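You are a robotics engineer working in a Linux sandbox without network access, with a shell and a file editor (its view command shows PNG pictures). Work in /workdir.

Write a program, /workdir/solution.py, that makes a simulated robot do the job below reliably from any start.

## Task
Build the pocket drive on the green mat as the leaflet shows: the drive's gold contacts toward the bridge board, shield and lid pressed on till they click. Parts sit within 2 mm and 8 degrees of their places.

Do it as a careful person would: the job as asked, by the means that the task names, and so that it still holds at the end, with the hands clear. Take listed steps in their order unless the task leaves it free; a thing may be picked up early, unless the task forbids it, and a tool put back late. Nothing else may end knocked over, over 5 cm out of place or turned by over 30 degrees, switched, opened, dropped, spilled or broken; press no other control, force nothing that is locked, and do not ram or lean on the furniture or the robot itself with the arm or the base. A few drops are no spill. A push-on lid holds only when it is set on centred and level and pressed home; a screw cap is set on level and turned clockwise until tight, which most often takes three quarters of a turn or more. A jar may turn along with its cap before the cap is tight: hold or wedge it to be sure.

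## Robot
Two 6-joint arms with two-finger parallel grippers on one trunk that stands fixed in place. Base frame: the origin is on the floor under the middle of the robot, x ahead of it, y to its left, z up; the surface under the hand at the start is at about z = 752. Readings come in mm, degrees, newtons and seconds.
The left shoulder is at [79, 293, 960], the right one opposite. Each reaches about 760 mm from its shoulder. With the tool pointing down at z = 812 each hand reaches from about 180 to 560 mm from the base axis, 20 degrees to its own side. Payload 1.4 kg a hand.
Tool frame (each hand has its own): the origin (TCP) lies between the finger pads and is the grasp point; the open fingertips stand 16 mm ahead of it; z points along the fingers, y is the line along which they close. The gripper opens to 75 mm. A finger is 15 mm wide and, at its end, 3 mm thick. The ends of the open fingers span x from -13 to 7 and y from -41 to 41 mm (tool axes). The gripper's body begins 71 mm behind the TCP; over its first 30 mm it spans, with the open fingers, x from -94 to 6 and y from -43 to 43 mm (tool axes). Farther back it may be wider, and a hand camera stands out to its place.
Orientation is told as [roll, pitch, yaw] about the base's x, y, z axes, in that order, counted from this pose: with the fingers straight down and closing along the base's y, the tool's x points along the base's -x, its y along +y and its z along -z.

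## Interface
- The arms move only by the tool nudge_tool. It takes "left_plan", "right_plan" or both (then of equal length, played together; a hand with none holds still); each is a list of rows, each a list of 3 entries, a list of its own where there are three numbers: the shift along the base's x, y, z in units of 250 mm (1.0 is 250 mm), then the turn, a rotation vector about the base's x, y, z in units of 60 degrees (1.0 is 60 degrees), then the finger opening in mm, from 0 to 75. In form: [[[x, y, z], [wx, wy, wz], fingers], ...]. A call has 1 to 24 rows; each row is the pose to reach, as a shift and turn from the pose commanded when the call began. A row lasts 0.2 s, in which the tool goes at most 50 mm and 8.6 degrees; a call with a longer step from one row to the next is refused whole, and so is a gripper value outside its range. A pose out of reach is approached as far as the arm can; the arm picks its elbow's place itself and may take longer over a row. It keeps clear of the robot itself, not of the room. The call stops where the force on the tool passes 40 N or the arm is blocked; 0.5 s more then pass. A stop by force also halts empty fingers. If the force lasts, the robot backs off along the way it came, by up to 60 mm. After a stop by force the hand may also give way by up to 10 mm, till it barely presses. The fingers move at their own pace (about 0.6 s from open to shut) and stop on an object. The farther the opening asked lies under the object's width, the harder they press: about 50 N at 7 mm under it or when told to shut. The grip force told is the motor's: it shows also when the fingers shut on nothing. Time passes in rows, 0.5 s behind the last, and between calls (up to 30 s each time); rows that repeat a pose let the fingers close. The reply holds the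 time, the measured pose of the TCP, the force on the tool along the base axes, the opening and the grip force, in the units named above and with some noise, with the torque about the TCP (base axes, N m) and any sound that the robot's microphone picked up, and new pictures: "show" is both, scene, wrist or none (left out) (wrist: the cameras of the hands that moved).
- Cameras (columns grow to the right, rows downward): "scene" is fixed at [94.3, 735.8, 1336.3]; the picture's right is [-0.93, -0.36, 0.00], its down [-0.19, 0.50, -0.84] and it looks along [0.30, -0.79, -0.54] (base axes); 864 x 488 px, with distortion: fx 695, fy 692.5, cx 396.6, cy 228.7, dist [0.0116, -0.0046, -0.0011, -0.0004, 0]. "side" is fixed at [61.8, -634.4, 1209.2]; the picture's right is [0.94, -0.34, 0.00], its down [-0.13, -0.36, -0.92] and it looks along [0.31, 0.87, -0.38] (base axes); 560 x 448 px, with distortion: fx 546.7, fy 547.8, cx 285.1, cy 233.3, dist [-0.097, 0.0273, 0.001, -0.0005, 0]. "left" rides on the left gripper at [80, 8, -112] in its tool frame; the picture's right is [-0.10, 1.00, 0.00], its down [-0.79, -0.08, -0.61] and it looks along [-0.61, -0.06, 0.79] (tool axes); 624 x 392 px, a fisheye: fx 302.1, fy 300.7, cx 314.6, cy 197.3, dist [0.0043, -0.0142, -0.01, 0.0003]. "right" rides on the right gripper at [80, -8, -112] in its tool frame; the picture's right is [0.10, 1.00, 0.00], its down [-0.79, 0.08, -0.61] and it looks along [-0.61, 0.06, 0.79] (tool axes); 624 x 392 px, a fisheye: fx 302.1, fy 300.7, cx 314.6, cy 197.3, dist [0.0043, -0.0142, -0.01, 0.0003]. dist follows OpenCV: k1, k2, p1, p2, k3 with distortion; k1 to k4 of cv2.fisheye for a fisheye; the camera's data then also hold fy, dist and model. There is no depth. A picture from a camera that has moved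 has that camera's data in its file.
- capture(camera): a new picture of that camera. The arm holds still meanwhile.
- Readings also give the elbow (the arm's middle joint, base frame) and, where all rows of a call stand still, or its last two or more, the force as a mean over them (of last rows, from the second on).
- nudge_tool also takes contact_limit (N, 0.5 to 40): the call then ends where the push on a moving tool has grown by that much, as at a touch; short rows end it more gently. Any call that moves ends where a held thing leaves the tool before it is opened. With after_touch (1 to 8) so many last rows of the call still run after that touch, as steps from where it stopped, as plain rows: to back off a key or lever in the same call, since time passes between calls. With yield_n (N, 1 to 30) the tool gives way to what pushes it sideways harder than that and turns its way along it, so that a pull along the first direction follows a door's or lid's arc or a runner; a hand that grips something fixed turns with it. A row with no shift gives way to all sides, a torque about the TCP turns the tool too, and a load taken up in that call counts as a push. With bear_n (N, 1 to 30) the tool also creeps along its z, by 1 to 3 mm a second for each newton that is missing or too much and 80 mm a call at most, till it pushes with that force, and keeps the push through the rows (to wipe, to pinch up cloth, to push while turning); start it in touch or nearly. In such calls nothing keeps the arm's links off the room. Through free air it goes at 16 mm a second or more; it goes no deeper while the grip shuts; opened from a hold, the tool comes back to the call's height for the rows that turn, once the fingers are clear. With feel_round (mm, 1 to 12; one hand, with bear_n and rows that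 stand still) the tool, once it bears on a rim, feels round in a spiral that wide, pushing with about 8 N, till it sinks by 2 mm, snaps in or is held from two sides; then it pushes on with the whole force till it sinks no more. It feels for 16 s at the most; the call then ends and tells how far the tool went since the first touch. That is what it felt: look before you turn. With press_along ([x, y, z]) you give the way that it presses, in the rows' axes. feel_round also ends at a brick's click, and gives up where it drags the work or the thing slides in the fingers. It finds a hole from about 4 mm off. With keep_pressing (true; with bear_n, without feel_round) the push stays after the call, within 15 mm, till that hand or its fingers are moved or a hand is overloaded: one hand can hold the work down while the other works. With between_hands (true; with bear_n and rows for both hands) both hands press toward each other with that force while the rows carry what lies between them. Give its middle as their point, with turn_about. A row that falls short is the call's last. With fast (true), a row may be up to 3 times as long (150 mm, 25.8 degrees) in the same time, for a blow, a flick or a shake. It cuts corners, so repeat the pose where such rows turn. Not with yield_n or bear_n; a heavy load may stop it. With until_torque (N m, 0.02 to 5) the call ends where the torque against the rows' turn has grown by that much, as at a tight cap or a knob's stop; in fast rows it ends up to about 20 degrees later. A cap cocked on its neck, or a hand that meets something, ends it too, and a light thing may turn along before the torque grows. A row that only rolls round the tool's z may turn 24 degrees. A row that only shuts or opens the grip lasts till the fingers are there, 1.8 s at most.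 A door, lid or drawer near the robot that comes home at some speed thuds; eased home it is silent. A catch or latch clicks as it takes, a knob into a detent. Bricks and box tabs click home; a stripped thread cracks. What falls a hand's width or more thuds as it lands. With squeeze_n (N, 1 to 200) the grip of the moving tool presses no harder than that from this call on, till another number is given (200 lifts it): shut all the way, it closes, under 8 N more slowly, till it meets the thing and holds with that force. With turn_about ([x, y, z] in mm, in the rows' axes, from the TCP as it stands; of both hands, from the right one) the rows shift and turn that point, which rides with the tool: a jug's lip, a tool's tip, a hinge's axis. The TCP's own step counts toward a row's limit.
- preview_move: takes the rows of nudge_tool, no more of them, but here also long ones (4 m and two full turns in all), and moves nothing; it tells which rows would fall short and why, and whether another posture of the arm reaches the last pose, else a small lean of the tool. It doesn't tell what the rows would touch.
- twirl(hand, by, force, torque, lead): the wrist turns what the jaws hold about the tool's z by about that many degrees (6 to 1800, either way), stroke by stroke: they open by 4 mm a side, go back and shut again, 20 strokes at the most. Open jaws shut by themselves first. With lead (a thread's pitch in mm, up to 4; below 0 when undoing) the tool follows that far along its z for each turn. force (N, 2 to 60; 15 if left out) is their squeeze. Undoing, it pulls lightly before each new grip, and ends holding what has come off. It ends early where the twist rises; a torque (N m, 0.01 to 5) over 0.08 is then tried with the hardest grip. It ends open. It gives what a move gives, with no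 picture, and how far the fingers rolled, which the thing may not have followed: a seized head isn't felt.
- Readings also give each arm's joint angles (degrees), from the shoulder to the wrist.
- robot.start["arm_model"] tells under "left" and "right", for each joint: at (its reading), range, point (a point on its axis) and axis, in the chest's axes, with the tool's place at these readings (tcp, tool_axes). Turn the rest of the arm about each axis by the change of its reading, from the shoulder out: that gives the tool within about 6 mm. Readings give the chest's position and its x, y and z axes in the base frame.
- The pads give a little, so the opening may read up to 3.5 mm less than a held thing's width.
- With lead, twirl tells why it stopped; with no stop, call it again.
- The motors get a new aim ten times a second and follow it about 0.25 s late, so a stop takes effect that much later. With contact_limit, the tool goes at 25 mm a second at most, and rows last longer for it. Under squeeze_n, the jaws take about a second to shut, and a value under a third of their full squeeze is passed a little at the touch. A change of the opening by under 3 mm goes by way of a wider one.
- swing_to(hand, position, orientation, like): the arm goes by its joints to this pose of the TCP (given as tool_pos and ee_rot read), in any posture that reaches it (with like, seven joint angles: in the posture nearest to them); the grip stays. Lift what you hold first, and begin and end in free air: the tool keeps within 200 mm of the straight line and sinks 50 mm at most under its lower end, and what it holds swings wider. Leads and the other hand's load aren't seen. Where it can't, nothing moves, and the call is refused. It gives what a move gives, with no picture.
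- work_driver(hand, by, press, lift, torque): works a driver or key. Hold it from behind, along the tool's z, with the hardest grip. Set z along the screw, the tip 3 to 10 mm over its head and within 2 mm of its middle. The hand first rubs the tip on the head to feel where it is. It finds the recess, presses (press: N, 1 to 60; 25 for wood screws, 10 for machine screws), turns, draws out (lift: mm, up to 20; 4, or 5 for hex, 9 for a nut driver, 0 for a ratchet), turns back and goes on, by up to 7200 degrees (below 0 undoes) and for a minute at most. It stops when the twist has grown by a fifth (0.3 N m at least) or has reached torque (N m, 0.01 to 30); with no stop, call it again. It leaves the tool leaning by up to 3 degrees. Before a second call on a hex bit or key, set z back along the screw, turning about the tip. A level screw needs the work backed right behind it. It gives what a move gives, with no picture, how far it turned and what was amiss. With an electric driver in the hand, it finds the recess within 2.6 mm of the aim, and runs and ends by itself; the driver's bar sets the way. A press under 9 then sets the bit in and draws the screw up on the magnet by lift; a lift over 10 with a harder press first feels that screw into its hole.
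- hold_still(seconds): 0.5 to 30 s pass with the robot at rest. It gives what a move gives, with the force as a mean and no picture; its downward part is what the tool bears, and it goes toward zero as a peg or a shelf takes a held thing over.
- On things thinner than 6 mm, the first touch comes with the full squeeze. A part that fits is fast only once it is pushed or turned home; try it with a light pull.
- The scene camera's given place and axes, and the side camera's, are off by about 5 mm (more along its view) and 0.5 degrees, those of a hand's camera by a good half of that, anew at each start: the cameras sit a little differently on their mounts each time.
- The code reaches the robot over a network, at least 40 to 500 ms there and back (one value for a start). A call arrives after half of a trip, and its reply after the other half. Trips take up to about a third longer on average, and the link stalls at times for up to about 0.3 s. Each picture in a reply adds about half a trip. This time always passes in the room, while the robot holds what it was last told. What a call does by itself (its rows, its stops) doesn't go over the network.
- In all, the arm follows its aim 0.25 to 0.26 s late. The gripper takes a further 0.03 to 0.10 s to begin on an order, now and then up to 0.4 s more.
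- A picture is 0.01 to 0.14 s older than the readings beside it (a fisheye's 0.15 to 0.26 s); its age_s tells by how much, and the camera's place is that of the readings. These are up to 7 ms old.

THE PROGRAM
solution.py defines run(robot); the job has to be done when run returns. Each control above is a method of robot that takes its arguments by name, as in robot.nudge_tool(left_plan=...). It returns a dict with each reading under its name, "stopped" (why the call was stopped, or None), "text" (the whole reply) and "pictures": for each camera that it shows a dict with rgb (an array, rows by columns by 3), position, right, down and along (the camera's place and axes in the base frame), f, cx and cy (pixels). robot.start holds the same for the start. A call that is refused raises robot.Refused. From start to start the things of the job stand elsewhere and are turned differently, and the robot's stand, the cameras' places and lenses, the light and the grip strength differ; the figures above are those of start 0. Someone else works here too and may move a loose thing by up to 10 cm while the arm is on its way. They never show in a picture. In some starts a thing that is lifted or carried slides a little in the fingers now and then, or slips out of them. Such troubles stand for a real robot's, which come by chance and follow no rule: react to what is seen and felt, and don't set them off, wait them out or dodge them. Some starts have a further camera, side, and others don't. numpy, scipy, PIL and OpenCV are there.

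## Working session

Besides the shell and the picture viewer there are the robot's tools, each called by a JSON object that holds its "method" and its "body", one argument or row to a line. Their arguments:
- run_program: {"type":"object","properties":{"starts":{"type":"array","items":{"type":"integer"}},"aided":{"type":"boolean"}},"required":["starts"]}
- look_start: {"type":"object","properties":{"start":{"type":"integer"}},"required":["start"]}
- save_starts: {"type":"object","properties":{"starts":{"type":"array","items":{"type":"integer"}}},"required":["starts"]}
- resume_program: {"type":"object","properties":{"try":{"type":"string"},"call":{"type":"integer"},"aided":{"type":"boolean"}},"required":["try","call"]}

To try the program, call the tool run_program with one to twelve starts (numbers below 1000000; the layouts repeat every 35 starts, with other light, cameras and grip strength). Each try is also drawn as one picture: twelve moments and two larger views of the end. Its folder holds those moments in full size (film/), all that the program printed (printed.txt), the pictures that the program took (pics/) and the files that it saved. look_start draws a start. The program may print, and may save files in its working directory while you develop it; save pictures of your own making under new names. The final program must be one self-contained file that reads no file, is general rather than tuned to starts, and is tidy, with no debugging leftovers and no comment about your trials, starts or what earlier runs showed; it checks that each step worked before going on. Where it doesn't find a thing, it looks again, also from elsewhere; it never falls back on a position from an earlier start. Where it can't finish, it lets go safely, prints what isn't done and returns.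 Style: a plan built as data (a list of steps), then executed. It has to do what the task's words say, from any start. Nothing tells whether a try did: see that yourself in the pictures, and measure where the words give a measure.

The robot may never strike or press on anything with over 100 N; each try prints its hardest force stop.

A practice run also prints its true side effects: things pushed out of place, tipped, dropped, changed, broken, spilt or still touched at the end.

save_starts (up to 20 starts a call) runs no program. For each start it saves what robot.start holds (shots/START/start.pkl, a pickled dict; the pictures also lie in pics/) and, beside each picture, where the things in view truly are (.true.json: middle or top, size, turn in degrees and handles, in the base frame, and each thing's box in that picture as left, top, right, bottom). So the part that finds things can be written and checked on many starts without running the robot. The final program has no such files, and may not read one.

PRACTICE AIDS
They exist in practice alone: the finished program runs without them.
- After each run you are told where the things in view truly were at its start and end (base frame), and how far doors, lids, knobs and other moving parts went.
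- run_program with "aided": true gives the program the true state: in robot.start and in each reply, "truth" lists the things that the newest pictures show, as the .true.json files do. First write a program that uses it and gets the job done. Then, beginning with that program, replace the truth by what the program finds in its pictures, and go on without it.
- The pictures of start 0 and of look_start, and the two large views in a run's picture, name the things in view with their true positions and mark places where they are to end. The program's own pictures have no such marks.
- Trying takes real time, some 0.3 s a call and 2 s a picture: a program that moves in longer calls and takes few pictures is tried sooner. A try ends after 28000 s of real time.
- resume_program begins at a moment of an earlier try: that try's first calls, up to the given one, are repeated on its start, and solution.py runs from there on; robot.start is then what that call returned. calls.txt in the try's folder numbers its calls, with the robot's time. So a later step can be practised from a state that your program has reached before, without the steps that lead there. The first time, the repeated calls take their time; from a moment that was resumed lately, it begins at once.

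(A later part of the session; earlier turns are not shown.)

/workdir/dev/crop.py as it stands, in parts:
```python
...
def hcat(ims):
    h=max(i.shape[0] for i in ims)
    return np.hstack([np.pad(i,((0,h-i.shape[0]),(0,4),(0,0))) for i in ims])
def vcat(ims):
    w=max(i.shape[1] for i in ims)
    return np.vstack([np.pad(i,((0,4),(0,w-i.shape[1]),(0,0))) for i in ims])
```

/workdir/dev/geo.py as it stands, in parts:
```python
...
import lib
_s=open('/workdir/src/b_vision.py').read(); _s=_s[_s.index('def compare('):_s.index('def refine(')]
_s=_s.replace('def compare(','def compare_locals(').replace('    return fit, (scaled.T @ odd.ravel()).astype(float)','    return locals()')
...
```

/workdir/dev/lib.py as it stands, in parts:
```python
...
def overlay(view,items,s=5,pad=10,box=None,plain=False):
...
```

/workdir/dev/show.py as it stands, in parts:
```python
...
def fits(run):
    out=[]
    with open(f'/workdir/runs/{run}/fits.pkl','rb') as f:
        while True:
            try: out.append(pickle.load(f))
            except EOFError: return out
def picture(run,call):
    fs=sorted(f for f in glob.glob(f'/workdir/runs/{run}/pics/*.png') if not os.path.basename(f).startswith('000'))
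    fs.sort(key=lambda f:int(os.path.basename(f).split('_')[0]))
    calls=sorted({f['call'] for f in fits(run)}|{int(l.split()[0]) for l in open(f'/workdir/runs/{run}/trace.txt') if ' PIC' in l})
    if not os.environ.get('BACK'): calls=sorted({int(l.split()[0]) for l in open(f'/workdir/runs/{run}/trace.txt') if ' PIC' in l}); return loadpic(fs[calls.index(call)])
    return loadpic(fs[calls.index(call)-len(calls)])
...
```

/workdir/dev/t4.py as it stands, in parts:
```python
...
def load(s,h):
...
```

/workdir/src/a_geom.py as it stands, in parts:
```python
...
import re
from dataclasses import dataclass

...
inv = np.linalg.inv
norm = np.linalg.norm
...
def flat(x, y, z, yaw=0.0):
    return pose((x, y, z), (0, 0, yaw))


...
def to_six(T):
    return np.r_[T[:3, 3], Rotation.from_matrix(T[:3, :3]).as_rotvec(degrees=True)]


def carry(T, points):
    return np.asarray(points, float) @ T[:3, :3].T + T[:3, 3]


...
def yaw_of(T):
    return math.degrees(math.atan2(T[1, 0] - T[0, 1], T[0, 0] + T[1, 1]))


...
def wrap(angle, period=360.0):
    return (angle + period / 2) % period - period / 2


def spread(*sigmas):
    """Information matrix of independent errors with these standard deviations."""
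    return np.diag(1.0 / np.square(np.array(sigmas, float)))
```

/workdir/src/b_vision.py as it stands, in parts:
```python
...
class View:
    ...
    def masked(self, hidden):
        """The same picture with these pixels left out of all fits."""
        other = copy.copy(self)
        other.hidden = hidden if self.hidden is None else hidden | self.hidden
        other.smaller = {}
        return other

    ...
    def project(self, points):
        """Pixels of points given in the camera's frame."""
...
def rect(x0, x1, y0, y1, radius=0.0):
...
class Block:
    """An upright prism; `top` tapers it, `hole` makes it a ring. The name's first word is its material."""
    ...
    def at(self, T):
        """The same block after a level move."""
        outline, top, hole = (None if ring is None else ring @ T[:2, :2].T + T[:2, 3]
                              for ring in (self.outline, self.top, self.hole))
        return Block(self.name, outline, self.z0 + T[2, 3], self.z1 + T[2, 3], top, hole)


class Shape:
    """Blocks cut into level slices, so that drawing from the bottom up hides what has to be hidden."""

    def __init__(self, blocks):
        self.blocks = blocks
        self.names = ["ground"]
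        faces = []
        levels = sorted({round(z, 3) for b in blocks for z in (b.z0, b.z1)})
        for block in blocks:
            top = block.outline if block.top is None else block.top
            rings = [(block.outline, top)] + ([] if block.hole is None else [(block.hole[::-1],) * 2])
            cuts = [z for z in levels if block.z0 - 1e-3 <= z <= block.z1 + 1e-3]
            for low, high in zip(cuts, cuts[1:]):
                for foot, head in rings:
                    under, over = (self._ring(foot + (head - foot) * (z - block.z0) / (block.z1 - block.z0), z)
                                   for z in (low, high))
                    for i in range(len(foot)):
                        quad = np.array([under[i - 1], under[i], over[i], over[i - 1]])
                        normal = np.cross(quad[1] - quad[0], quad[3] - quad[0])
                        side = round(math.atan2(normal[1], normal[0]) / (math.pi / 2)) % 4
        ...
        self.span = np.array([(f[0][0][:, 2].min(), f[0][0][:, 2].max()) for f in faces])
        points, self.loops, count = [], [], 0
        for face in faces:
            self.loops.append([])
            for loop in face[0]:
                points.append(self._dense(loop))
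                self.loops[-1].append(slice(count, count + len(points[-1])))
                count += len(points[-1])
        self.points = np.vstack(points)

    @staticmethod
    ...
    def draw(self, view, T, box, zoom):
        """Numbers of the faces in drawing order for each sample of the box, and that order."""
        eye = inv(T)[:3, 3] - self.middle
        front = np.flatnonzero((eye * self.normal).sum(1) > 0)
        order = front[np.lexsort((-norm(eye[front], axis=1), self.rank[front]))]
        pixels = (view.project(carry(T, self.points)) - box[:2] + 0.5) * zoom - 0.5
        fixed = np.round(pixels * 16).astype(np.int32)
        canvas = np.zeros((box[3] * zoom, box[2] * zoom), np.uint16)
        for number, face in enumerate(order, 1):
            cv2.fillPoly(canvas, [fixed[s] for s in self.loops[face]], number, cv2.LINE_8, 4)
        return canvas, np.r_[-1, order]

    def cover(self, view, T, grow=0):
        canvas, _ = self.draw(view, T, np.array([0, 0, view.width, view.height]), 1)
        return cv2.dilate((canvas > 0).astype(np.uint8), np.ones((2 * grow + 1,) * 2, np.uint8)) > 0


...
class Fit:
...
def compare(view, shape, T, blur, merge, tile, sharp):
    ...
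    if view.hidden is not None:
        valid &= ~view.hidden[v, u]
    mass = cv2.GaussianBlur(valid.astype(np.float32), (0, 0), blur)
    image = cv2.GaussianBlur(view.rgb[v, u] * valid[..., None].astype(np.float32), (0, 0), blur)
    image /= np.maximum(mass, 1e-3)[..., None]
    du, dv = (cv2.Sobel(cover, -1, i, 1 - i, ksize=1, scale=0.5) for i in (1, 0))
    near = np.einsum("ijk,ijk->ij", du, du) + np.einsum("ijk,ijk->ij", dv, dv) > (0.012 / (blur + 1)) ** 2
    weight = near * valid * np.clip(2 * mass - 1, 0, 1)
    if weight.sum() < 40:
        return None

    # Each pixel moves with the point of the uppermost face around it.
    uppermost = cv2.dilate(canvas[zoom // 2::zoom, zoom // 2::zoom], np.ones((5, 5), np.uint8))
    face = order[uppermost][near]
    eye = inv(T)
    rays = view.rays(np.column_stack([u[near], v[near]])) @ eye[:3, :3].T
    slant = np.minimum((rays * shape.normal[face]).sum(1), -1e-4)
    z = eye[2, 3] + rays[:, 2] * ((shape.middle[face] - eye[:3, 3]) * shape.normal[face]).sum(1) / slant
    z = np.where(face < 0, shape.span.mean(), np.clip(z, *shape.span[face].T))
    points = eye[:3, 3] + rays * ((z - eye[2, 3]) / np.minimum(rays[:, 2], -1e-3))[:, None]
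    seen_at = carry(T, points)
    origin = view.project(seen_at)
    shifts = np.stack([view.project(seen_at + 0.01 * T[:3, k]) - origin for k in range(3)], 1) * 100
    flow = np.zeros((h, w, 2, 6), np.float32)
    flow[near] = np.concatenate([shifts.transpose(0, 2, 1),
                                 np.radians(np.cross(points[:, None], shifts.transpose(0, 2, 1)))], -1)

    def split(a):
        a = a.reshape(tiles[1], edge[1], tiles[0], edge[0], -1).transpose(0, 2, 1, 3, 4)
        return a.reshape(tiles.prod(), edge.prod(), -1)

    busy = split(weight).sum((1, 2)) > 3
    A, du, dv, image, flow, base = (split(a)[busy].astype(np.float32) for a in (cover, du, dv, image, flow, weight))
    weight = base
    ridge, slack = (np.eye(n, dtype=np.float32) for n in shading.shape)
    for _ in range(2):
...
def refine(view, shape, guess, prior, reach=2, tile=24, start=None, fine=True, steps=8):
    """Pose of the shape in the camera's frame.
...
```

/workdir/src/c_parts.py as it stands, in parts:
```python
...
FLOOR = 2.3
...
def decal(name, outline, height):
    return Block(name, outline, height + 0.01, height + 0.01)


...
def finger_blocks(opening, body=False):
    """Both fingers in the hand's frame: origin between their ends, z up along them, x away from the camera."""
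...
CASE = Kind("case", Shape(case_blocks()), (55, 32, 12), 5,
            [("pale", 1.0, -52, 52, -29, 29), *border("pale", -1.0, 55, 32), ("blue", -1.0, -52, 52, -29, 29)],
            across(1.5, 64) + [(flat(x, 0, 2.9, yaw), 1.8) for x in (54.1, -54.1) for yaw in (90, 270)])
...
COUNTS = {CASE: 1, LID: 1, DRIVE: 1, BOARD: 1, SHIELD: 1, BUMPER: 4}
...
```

View /workdir/view/s1.png

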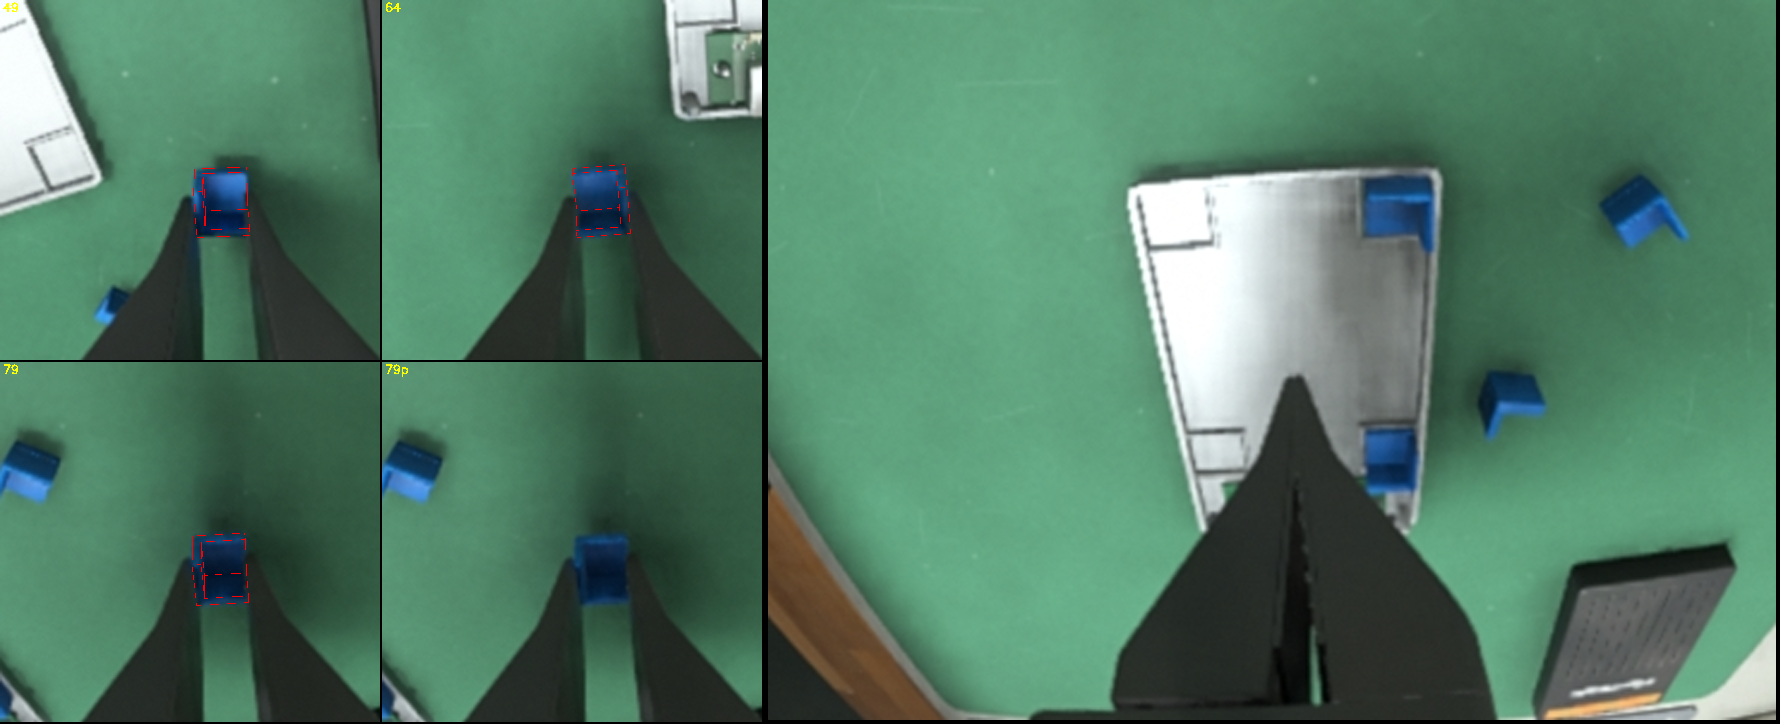

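```bash
cd /workdir/dev && cat > t31.py <<'EOF'
from show import *
def calls(run):
    out={}
    with open(f'/workdir/runs/{run}/calls.pkl','rb') as f:
        while True:
            try: c=pickle.load(f); out[c['call']]=c
            except EOFError: return out
def masked_view(run,f,held=True):
    v=picture(run,f['call'])
    m=Shape(finger_blocks(f['width'],body=True)).cover(v,f['tips'],2); m[275:]=True
    if held and f['held']:
        k=next(k for k in COUNTS if k.name==f['held']); m|=k.shape.cover(v,f['tips']@f['in_hand'],3)
    return v.masked(m)
FITTINGS=Shape(CASE.shape.blocks[2:]); INSIDE=Shape([decal('floor',rect(-50,50,-27,27),FLOOR)])
def evidence(view,T):
    view=view.masked(~INSIDE.cover(view,T))
    fs=[refine(view,FITTINGS,T@flat(0,0,0,a),spread(.7,.7,.7,.3,.3,.5),reach=1,steps=3) for a in (0,180)]
    return fs
if __name__=='__main__':
  for run in ('013_start0','013_start2','013_start31','014_start0','014_start2','014_start31'):
    C=calls(run); n=0
    for f in fits(run):
        if f['tag'] in('measure case','hunt case') and f['T'] is not None and len(f['blocks'])==len(CASE.shape.blocks) and f['misfit']<0.5 and not(run.startswith('013') and f['call']>18):
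            tr=[t for t in C[f['call']]['reply'].get('truth',[]) if t['name']=='lower case half']
            if not tr: continue
            ok=abs(wrap(yaw_of(f['camera']@f['T'])-tr[0]['yaw']))<90
            t=time.time(); fs=evidence(masked_view(run,f),f['T'])
            if not ok: fs=fs[::-1]
            print(run,f['call'],'ok' if ok else 'FLIP',int(norm(f['T'][:3,3])),[x and (round(x.misfit,2),int(x.explained/1000),round(x.seen,2)) for x in fs],round(time.time()-t,2))
EOF
python t31.py
```

```text
013_start0 2 ok 240 [(0.51, 2218, 0.7), (1.02, -47, 0.71)] 0.18
013_start0 3 ok 240 [(0.5, 1967, 0.69), (0.98, 48, 0.68)] 0.18
013_start0 4 ok 194 [(0.51, 3068, 0.69), (1.08, -215, 0.7)] 0.28
013_start0 5 ok 240 [(1.0, 6, 0.7), (0.99, 44, 0.7)] 0.27
013_start0 11 ok 184 [(0.51, 1962, 0.69), (1.03, -48, 0.67)] 0.35
013_start0 16 ok 149 [(0.59, 1164, 0.12), (0.93, 83, 0.6)] 0.22
013_start0 16 FLIP 149 [(0.61, 1120, 0.12), (0.93, 87, 0.59)] 0.26
013_start0 18 FLIP 130 [(0.65, 1532, 0.13), (0.94, 83, 0.6)] 0.3
013_start2 2 ok 232 [(0.62, 1018, 0.59), (1.11, -130, 0.69)] 0.21
013_start2 3 ok 239 [(0.64, 992, 0.71), (1.07, -85, 0.69)] 0.21
013_start2 4 ok 191 [(0.44, 3290, 0.7), (1.01, -19, 0.7)] 0.22
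013_start2 5 ok 191 [(0.68, 1529, 0.6), (1.17, -193, 0.7)] 0.25
013_start2 5 ok 232 [(1.14, -207, 0.59), (1.25, -269, 0.69)] 0.21
013_start2 13 ok 185 [(0.51, 1853, 0.42), (1.04, -51, 0.65)] 0.19
013_start2 14 ok 186 [(0.53, 3509, 0.69), (1.05, -133, 0.71)] 0.29
013_start31 2 ok 241 [(0.65, 503, 0.69), (1.23, -202, 0.71)] 0.2
013_start31 3 ok 189 [(0.7, 706, 0.69), (1.3, -374, 0.6)] 0.3
013_start31 3 ok 241 [(1.45, -328, 0.69), (1.19, -196, 0.71)] 0.19
013_start31 7 ok 231 [(0.45, 1868, 0.6), (1.12, -202, 0.69)] 0.23
013_start31 8 ok 189 [(0.43, 1948, 0.7), (1.06, -119, 0.7)] 0.35
013_start31 13 ok 154 [(0.59, 2053, 0.68), (1.18, -357, 0.46)] 0.34
013_start31 15 ok 135 [(0.47, 3366, 0.66), (1.0, -4, 0.39)] 0.4
013_start31 16 ok 135 [(0.46, 3358, 0.66), (1.0, -7, 0.4)] 0.34
013_start31 17 ok 135 [(0.45, 3996, 0.67), (1.01, -19, 0.39)] 0.37
013_start31 18 ok 135 [(0.46, 3419, 0.66), (1.0, 1, 0.39)] 0.36
014_start0 2 ok 240 [(0.48, 2216, 0.7), (1.02, -36, 0.7)] 0.19
014_start0 3 ok 241 [(0.57, 1622, 0.7), (1.01, -28, 0.68)] 0.17
014_start0 4 ok 224 [(0.41, 2886, 0.68), (0.96, 136, 0.66)] 0.14
014_start0 5 ok 190 [(0.52, 3328, 0.7), (1.02, -35, 0.69)] 0.22
014_start0 5 ok 240 [(0.98, 194, 0.7), (1.05, -213, 0.7)] 0.2
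014_start0 12 ok 186 [(0.39, 1656, 0.63), None] 0.12
014_start0 20 ok 177 [(0.35, 3422, 0.65), (0.99, 14, 0.53)] 0.24
014_start0 22 ok 162 [(0.39, 3468, 0.62), (0.98, 55, 0.49)] 0.34
014_start0 23 ok 173 [(0.39, 2478, 0.5), (0.94, 148, 0.5)] 0.26
014_start0 24 ok 168 [(0.37, 2026, 0.42), (0.92, 160, 0.48)] 0.28
014_start2 2 ok 231 [(0.63, 854, 0.57), (1.2, -177, 0.69)] 0.21
014_start2 3 ok 240 [(0.57, 1250, 0.71), (1.13, -145, 0.7)] 0.22
014_start2 4 ok 190 [(0.53, 2907, 0.7), (1.11, -222, 0.7)] 0.32
014_start2 5 FLIP 307 [(0.45, 360, 0.06), (0.9, 85, 0.39)] 0.15
014_start2 5 ok 231 [(1.12, -148, 0.57), (1.68, -145, 0.69)] 0.18
014_start2 15 ok 298 [(0.31, 2228, 0.63), (0.95, 138, 0.66)] 0.17
014_start2 18 ok 159 [(0.6, 1963, 0.71), (1.24, -315, 0.69)] 0.36
014_start2 27 ok 191 [(0.57, 2568, 0.6), (1.29, -440, 0.69)] 0.3
014_start2 39 ok 170 [(0.39, 3053, 0.67), (0.97, 63, 0.58)] 0.23
014_start2 41 ok 158 [(0.37, 3335, 0.64), (0.95, 110, 0.48)] 0.29
014_start2 42 ok 170 [(0.42, 1693, 0.48), (0.91, 137, 0.49)] 0.3
014_start2 43 ok 165 [(0.35, 2234, 0.43), (0.92, 156, 0.47)] 0.29
014_start31 2 FLIP 241 [(0.66, 500, 0.69), (1.2, -197, 0.7)] 0.21
014_start31 3 FLIP 189 [(0.73, 624, 0.7), (1.25, -367, 0.6)] 0.34
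014_start31 3 FLIP 241 [(1.62, -426, 0.69), (1.21, -219, 0.71)] 0.23
014_start31 7 FLIP 232 [(0.5, 1402, 0.6), (1.18, -242, 0.7)] 0.2
014_start31 8 FLIP 190 [(0.45, 1752, 0.7), (1.07, -136, 0.7)] 0.33
014_start31 16 FLIP 167 [(0.36, 2636, 0.55), (0.97, 89, 0.66)] 0.32
014_start31 17 FLIP 155 [(0.36, 3000, 0.5), (0.98, 87, 0.63)] 0.35
014_start31 18 FLIP 166 [(0.32, 2736, 0.51), (0.93, 159, 0.5)] 0.31
014_start31 19 FLIP 160 [(0.26, 3217, 0.48), (0.98, 26, 0.41)] 0.32
014_start31 20 FLIP 161 [(0.25, 2982, 0.48), (0.98, 20, 0.43)] 0.32
```

```bash
cd /workdir && python - <<'EOF'
p='/workdir/src/b_vision.py'; s=open(p).read()
s=s.replace('''    """Blocks cut into level slices, so that drawing from the bottom up hides what has to be hidden."""

    def __init__(self, blocks):
        self.blocks = blocks
        self.names = ["ground"]
        faces = []
        levels =''','''    """Blocks cut into level slices, so that drawing from the bottom up hides what has to be hidden.

    The blocks of the `backdrop` are drawn with them, but stay at the pose `anchor`.
    """

    def __init__(self, blocks, backdrop=(), anchor=None):
        self.blocks, self.anchor = blocks, anchor
        self.names = ["ground"]
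        faces = []
        blocks = blocks + [replace(block, name="~" + block.name) for block in backdrop]
        levels =''')
s=s.replace('''        self.points = np.vstack(points)
''','''        self.stays = np.array([f[3][0] == "~" for f in faces] + [False])
        own = sum(loop.stop - loop.start for face in np.flatnonzero(~self.stays[:-1]) for loop in self.loops[face])
        self.points, self.backdrop = np.split(np.vstack(points), [own])
''')
s=s.replace('''        pixels = (view.project(carry(T, self.points)) - box[:2] + 0.5) * zoom - 0.5
''','''        points = np.vstack([carry(T, self.points), carry(T if self.anchor is None else self.anchor, self.backdrop)])
        pixels = (view.project(points) - box[:2] + 0.5) * zoom - 0.5
''')
s=s.replace('''    if weight.sum() < 40:''','''    if len(shape.backdrop):
        own = (order >= 0) & ~shape.stays[order]
        weight *= cv2.dilate(own[canvas[zoom // 2::zoom, zoom // 2::zoom]].astype(np.uint8), np.ones((5, 5), np.uint8))
        near &= cv2.dilate(own[canvas[zoom // 2::zoom, zoom // 2::zoom]].astype(np.uint8), np.ones((5, 5), np.uint8)) > 0
    if weight.sum() < 40:''')
s=s.replace('''np.radians(np.cross(points[:, None], shifts.transpose(0, 2, 1)))], -1)
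''','''np.radians(np.cross(points[:, None], shifts.transpose(0, 2, 1)))], -1)
    flow[near] *= ~shape.stays[face, None, None]
''')
open(p,'w').write(s)
p='/workdir/src/a_geom.py'; s=open(p).read()
s=s.replace("import dataclass","import dataclass, replace")
open(p,'w').write(s)
EOF
cd dev && cat > t32.py <<'EOF'
from t31 import *
ims=[]
for run,cs in (('014_start31',(31,32,33,34)),('014_start2',(53,55,56,57)),('014_start0',(36,37,40,44,50,52,53,54,57,68,69,70,73))):
    F=fits(run); lastcase=None
    for i,f in enumerate(F):
        if f['call'] in cs and f['tag'].split()[0] in('held','fitted'):
            same=[g for g in F if g['call']==f['call'] and g['tag']=='measure case']
            prev=same or [g for g in F[:i] if g['tag']=='measure case'][-1:]
            Tc=prev[0]['T'] if same else inv(f['camera'])@prev[0]['camera']@prev[0]['T']
            kind=next(k for k in COUNTS if k.name==f['tag'].split(' ',1)[1])
            v=masked_view(run,f,False); rel=inv(Tc)@f['guess']; rel=flat(*rel[:3,3],yaw_of(rel))
            t=time.time()
            sh=Shape(kind.shape.blocks,[Block(*b).at(inv(rel)) for b in prev[0]['blocks']],Tc@rel); t1=time.time()-t
            out=[]
            for shape,tile in ((kind.shape,24),(sh,24),(sh,14)):
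                g=refine(v,shape,f['guess'],spread(3,3,.005,.005,.005,4),reach=4,tile=tile)
                out.append(f"{to_six(inv(f['guess'])@g.T)[[0,1,5]]} {g.misfit:.2f}")
            print(run,f['call'],f['tag'],bool(same),*out,round(t1,2),round(time.time()-t,2))
EOF
python t32.py
```

```text
014_start31 31 held chip shield True [ 0.05 -0.15  1.32] 0.44 [ 0.07 -0.15  1.41] 0.45 [-0.05 -0.22  1.3 ] 0.46 0.27 0.55
014_start31 32 held chip shield True [ 0.01 -0.2  -0.96] 0.41 [ 0.01 -0.15 -0.74] 0.45 [-0.07 -0.15 -1.49] 0.40 0.28 0.52
014_start31 32 held chip shield True [ 0.01  0.2  -0.09] 0.40 [0.02 0.19 0.19] 0.47 [-0.1   0.17 -0.81] 0.39 0.33 0.54
014_start31 33 held chip shield True [-0.16  0.28 -0.07] 0.51 [ 0.29  0.26 -1.6 ] 0.41 [ 0.14  0.26 -2.86] 0.38 0.22 0.6
014_start31 34 held chip shield False [ 0.08 -0.73  4.45] 0.69 [ 0.92  0.5  -4.35] 0.60 [ 1.18 -0.01 -3.18] 0.60 0.27 0.71
014_start2 53 held chip shield True [ 0.08 -0.01  0.28] 0.48 [ 0.06 -0.06 -0.09] 0.50 [ 0.14 -0.13 -0.31] 0.49 0.26 0.52
014_start2 55 held chip shield True [ 0.03 -0.11  0.06] 0.37 [-0.58  0.02 -0.02] 0.36 [-0.74 -0.02 -0.33] 0.42 0.25 0.44
014_start2 55 held chip shield True [-1.01  0.14  0.23] 0.40 [-1.07  0.12 -0.02] 0.39 [-1.02  0.08 -0.11] 0.45 0.32 0.59
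014_start2 56 held chip shield True [-0.42  0.05 -0.66] 0.52 [-0.25  0.46 -0.1 ] 0.35 [-0.16  0.22 -1.37] 0.41 0.28 0.69
014_start2 57 held chip shield False [ 0.42 -0.1   3.68] 0.65 [ 0.04  0.75 -0.71] 0.45 [ 0.11  0.56 -0.78] 0.51 0.35 0.74
014_start0 36 held chip shield True [-0.24  0.36 -0.46] 0.46 [-0.16  0.66 -0.89] 0.28 [-0.17  0.49 -0.93] 0.34 0.28 0.59
014_start0 37 held chip shield True [ 0.12 -1.12  1.19] 0.48 [ 0.1  -0.16 -0.34] 0.27 [ 0.07 -0.18 -0.59] 0.31 0.33 0.57
014_start0 40 fitted chip shield True [-0.39 -0.13  1.01] 0.65 [-0.49 -0.22  0.67] 0.43 [-0.37 -0.13  0.69] 0.39 0.26 0.49
014_start0 44 fitted chip shield True [-0.23 -0.14  0.68] 0.70 [-0.5  -0.16 -0.33] 0.40 [-0.43 -0.18 -0.27] 0.44 0.34 0.47
014_start0 50 held bumper True [-0.02  0.05  0.34] 0.28 [-0.05  0.08  0.22] 0.33 [-0.01  0.2  -0.04] 0.33 0.24 0.48
014_start0 52 held bumper True [ 0.08  0.2  -1.27] 0.32 [ 0.1  -0.17 -1.93] 0.39 [ 0.15 -0.06 -2.22] 0.42 0.37 0.55
014_start0 52 held bumper True [-0.03 -0.49  0.03] 0.33 [ 0.01 -0.45 -0.22] 0.38 [ 0.06 -0.39 -0.58] 0.40 0.41 0.59
014_start0 53 held bumper True [ 0.03 -0.37  0.18] 0.47 [ 0.13 -0.34 -0.48] 0.43 [ 0.1  -0.13 -0.31] 0.41 0.35 0.61
014_start0 54 held bumper True [-0.05  0.31  1.5 ] 0.51 [-0.08  0.53  0.84] 0.51 [-0.02  0.59  0.41] 0.50 0.33 0.57
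014_start0 57 fitted bumper True [0.17 0.6  0.52] 0.55 [-1.5   1.29 -0.39] 0.41 [-1.26  1.22  1.03] 0.41 0.29 0.63
014_start0 68 held bumper True [-0.43 -0.03 -1.93] 0.54 [-0.37  0.01 -0.41] 0.41 [-0.38  0.08  0.37] 0.46 0.46 0.79
014_start0 69 held bumper True [-0.02 -0.09 -1.03] 0.56 [-0.08 -0.13 -0.37] 0.45 [ 0.07 -0.12  0.05] 0.43 0.41 0.64
014_start0 70 held bumper True [ 0.32 -0.17  0.11] 0.54 [ 0.35 -0.29  2.71] 0.43 [ 0.5  -0.4   2.48] 0.47 0.4 0.72
014_start0 73 fitted bumper True [0.1  0.16 0.02] 0.57 [0.07 0.36 0.09] 0.45 [0.89 0.96 1.65] 0.32 0.49 0.82
```

```bash
cd /workdir/dev && cat > t33.py <<'EOF'
from t31 import *
ims=[]
for run,cs in (('014_start31',(34,)),('014_start0',(54,57,70,73))):
    F=fits(run); lastcase=None
    for i,f in enumerate(F):
        if f['call'] in cs and f['tag'].split()[0] in('held','fitted'):
            same=[g for g in F if g['call']==f['call'] and g['tag']=='measure case']
            prev=same or [g for g in F[:i] if g['tag']=='measure case'][-1:]
            Tc=prev[0]['T'] if same else inv(f['camera'])@prev[0]['camera']@prev[0]['T']
            kind=next(k for k in COUNTS if k.name==f['tag'].split(' ',1)[1])
            v=masked_view(run,f,False); rel=inv(Tc)@f['guess']; rel=flat(*rel[:3,3],yaw_of(rel))
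            bl=prev[0]['blocks']
            if f['tag'].startswith('fitted'): bl=bl[:-len(kind.shape.blocks)]
            sh=Shape(kind.shape.blocks,[Block(*b).at(inv(rel)) for b in bl],Tc@rel)
            c=v.project(f['guess'][:3,3]).astype(int); box=(c[0]-26,c[1]-22,c[0]+26,c[1]+34)
            row=[overlay(v,[(kind.shape,f['guess'])],7,box=box,plain=True)]
            for shape,tile in ((kind.shape,24),(sh,24),(sh,14)):
                g=refine(v,shape,f['guess'],spread(3,3,.005,.005,.005,4),reach=4,tile=tile)
                print(run,f['call'],f"{to_six(inv(f['guess'])@g.T)[[0,1,5]]} {g.misfit:.2f}")
                row.append(overlay(v,[(shape,g.T)],7,box=box))
            ims.append(hcat(row))
cv2.imwrite('/workdir/view/s1.png',vcat(ims))
EOF
python t33.py
```

```text
014_start31 34 [ 0.08 -0.73  4.45] 0.69
014_start31 34 [ 0.92  0.5  -4.35] 0.60
014_start31 34 [ 1.18 -0.01 -3.18] 0.60
014_start0 54 [-0.05  0.31  1.5 ] 0.51
014_start0 54 [-0.08  0.53  0.84] 0.51
014_start0 54 [-0.02  0.59  0.41] 0.50
014_start0 57 [0.17 0.6  0.52] 0.55
014_start0 57 [0.17 0.59 0.68] 0.45
014_start0 57 [0.25 0.56 0.45] 0.31
014_start0 70 [ 0.32 -0.17  0.11] 0.54
014_start0 70 [ 0.35 -0.29  2.71] 0.43
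014_start0 70 [ 0.5  -0.4   2.48] 0.47
014_start0 73 [0.1  0.16 0.02] 0.57
014_start0 73 [0.09 0.14 1.05] 0.44
014_start0 73 [0.05 0.18 0.42] 0.35
```

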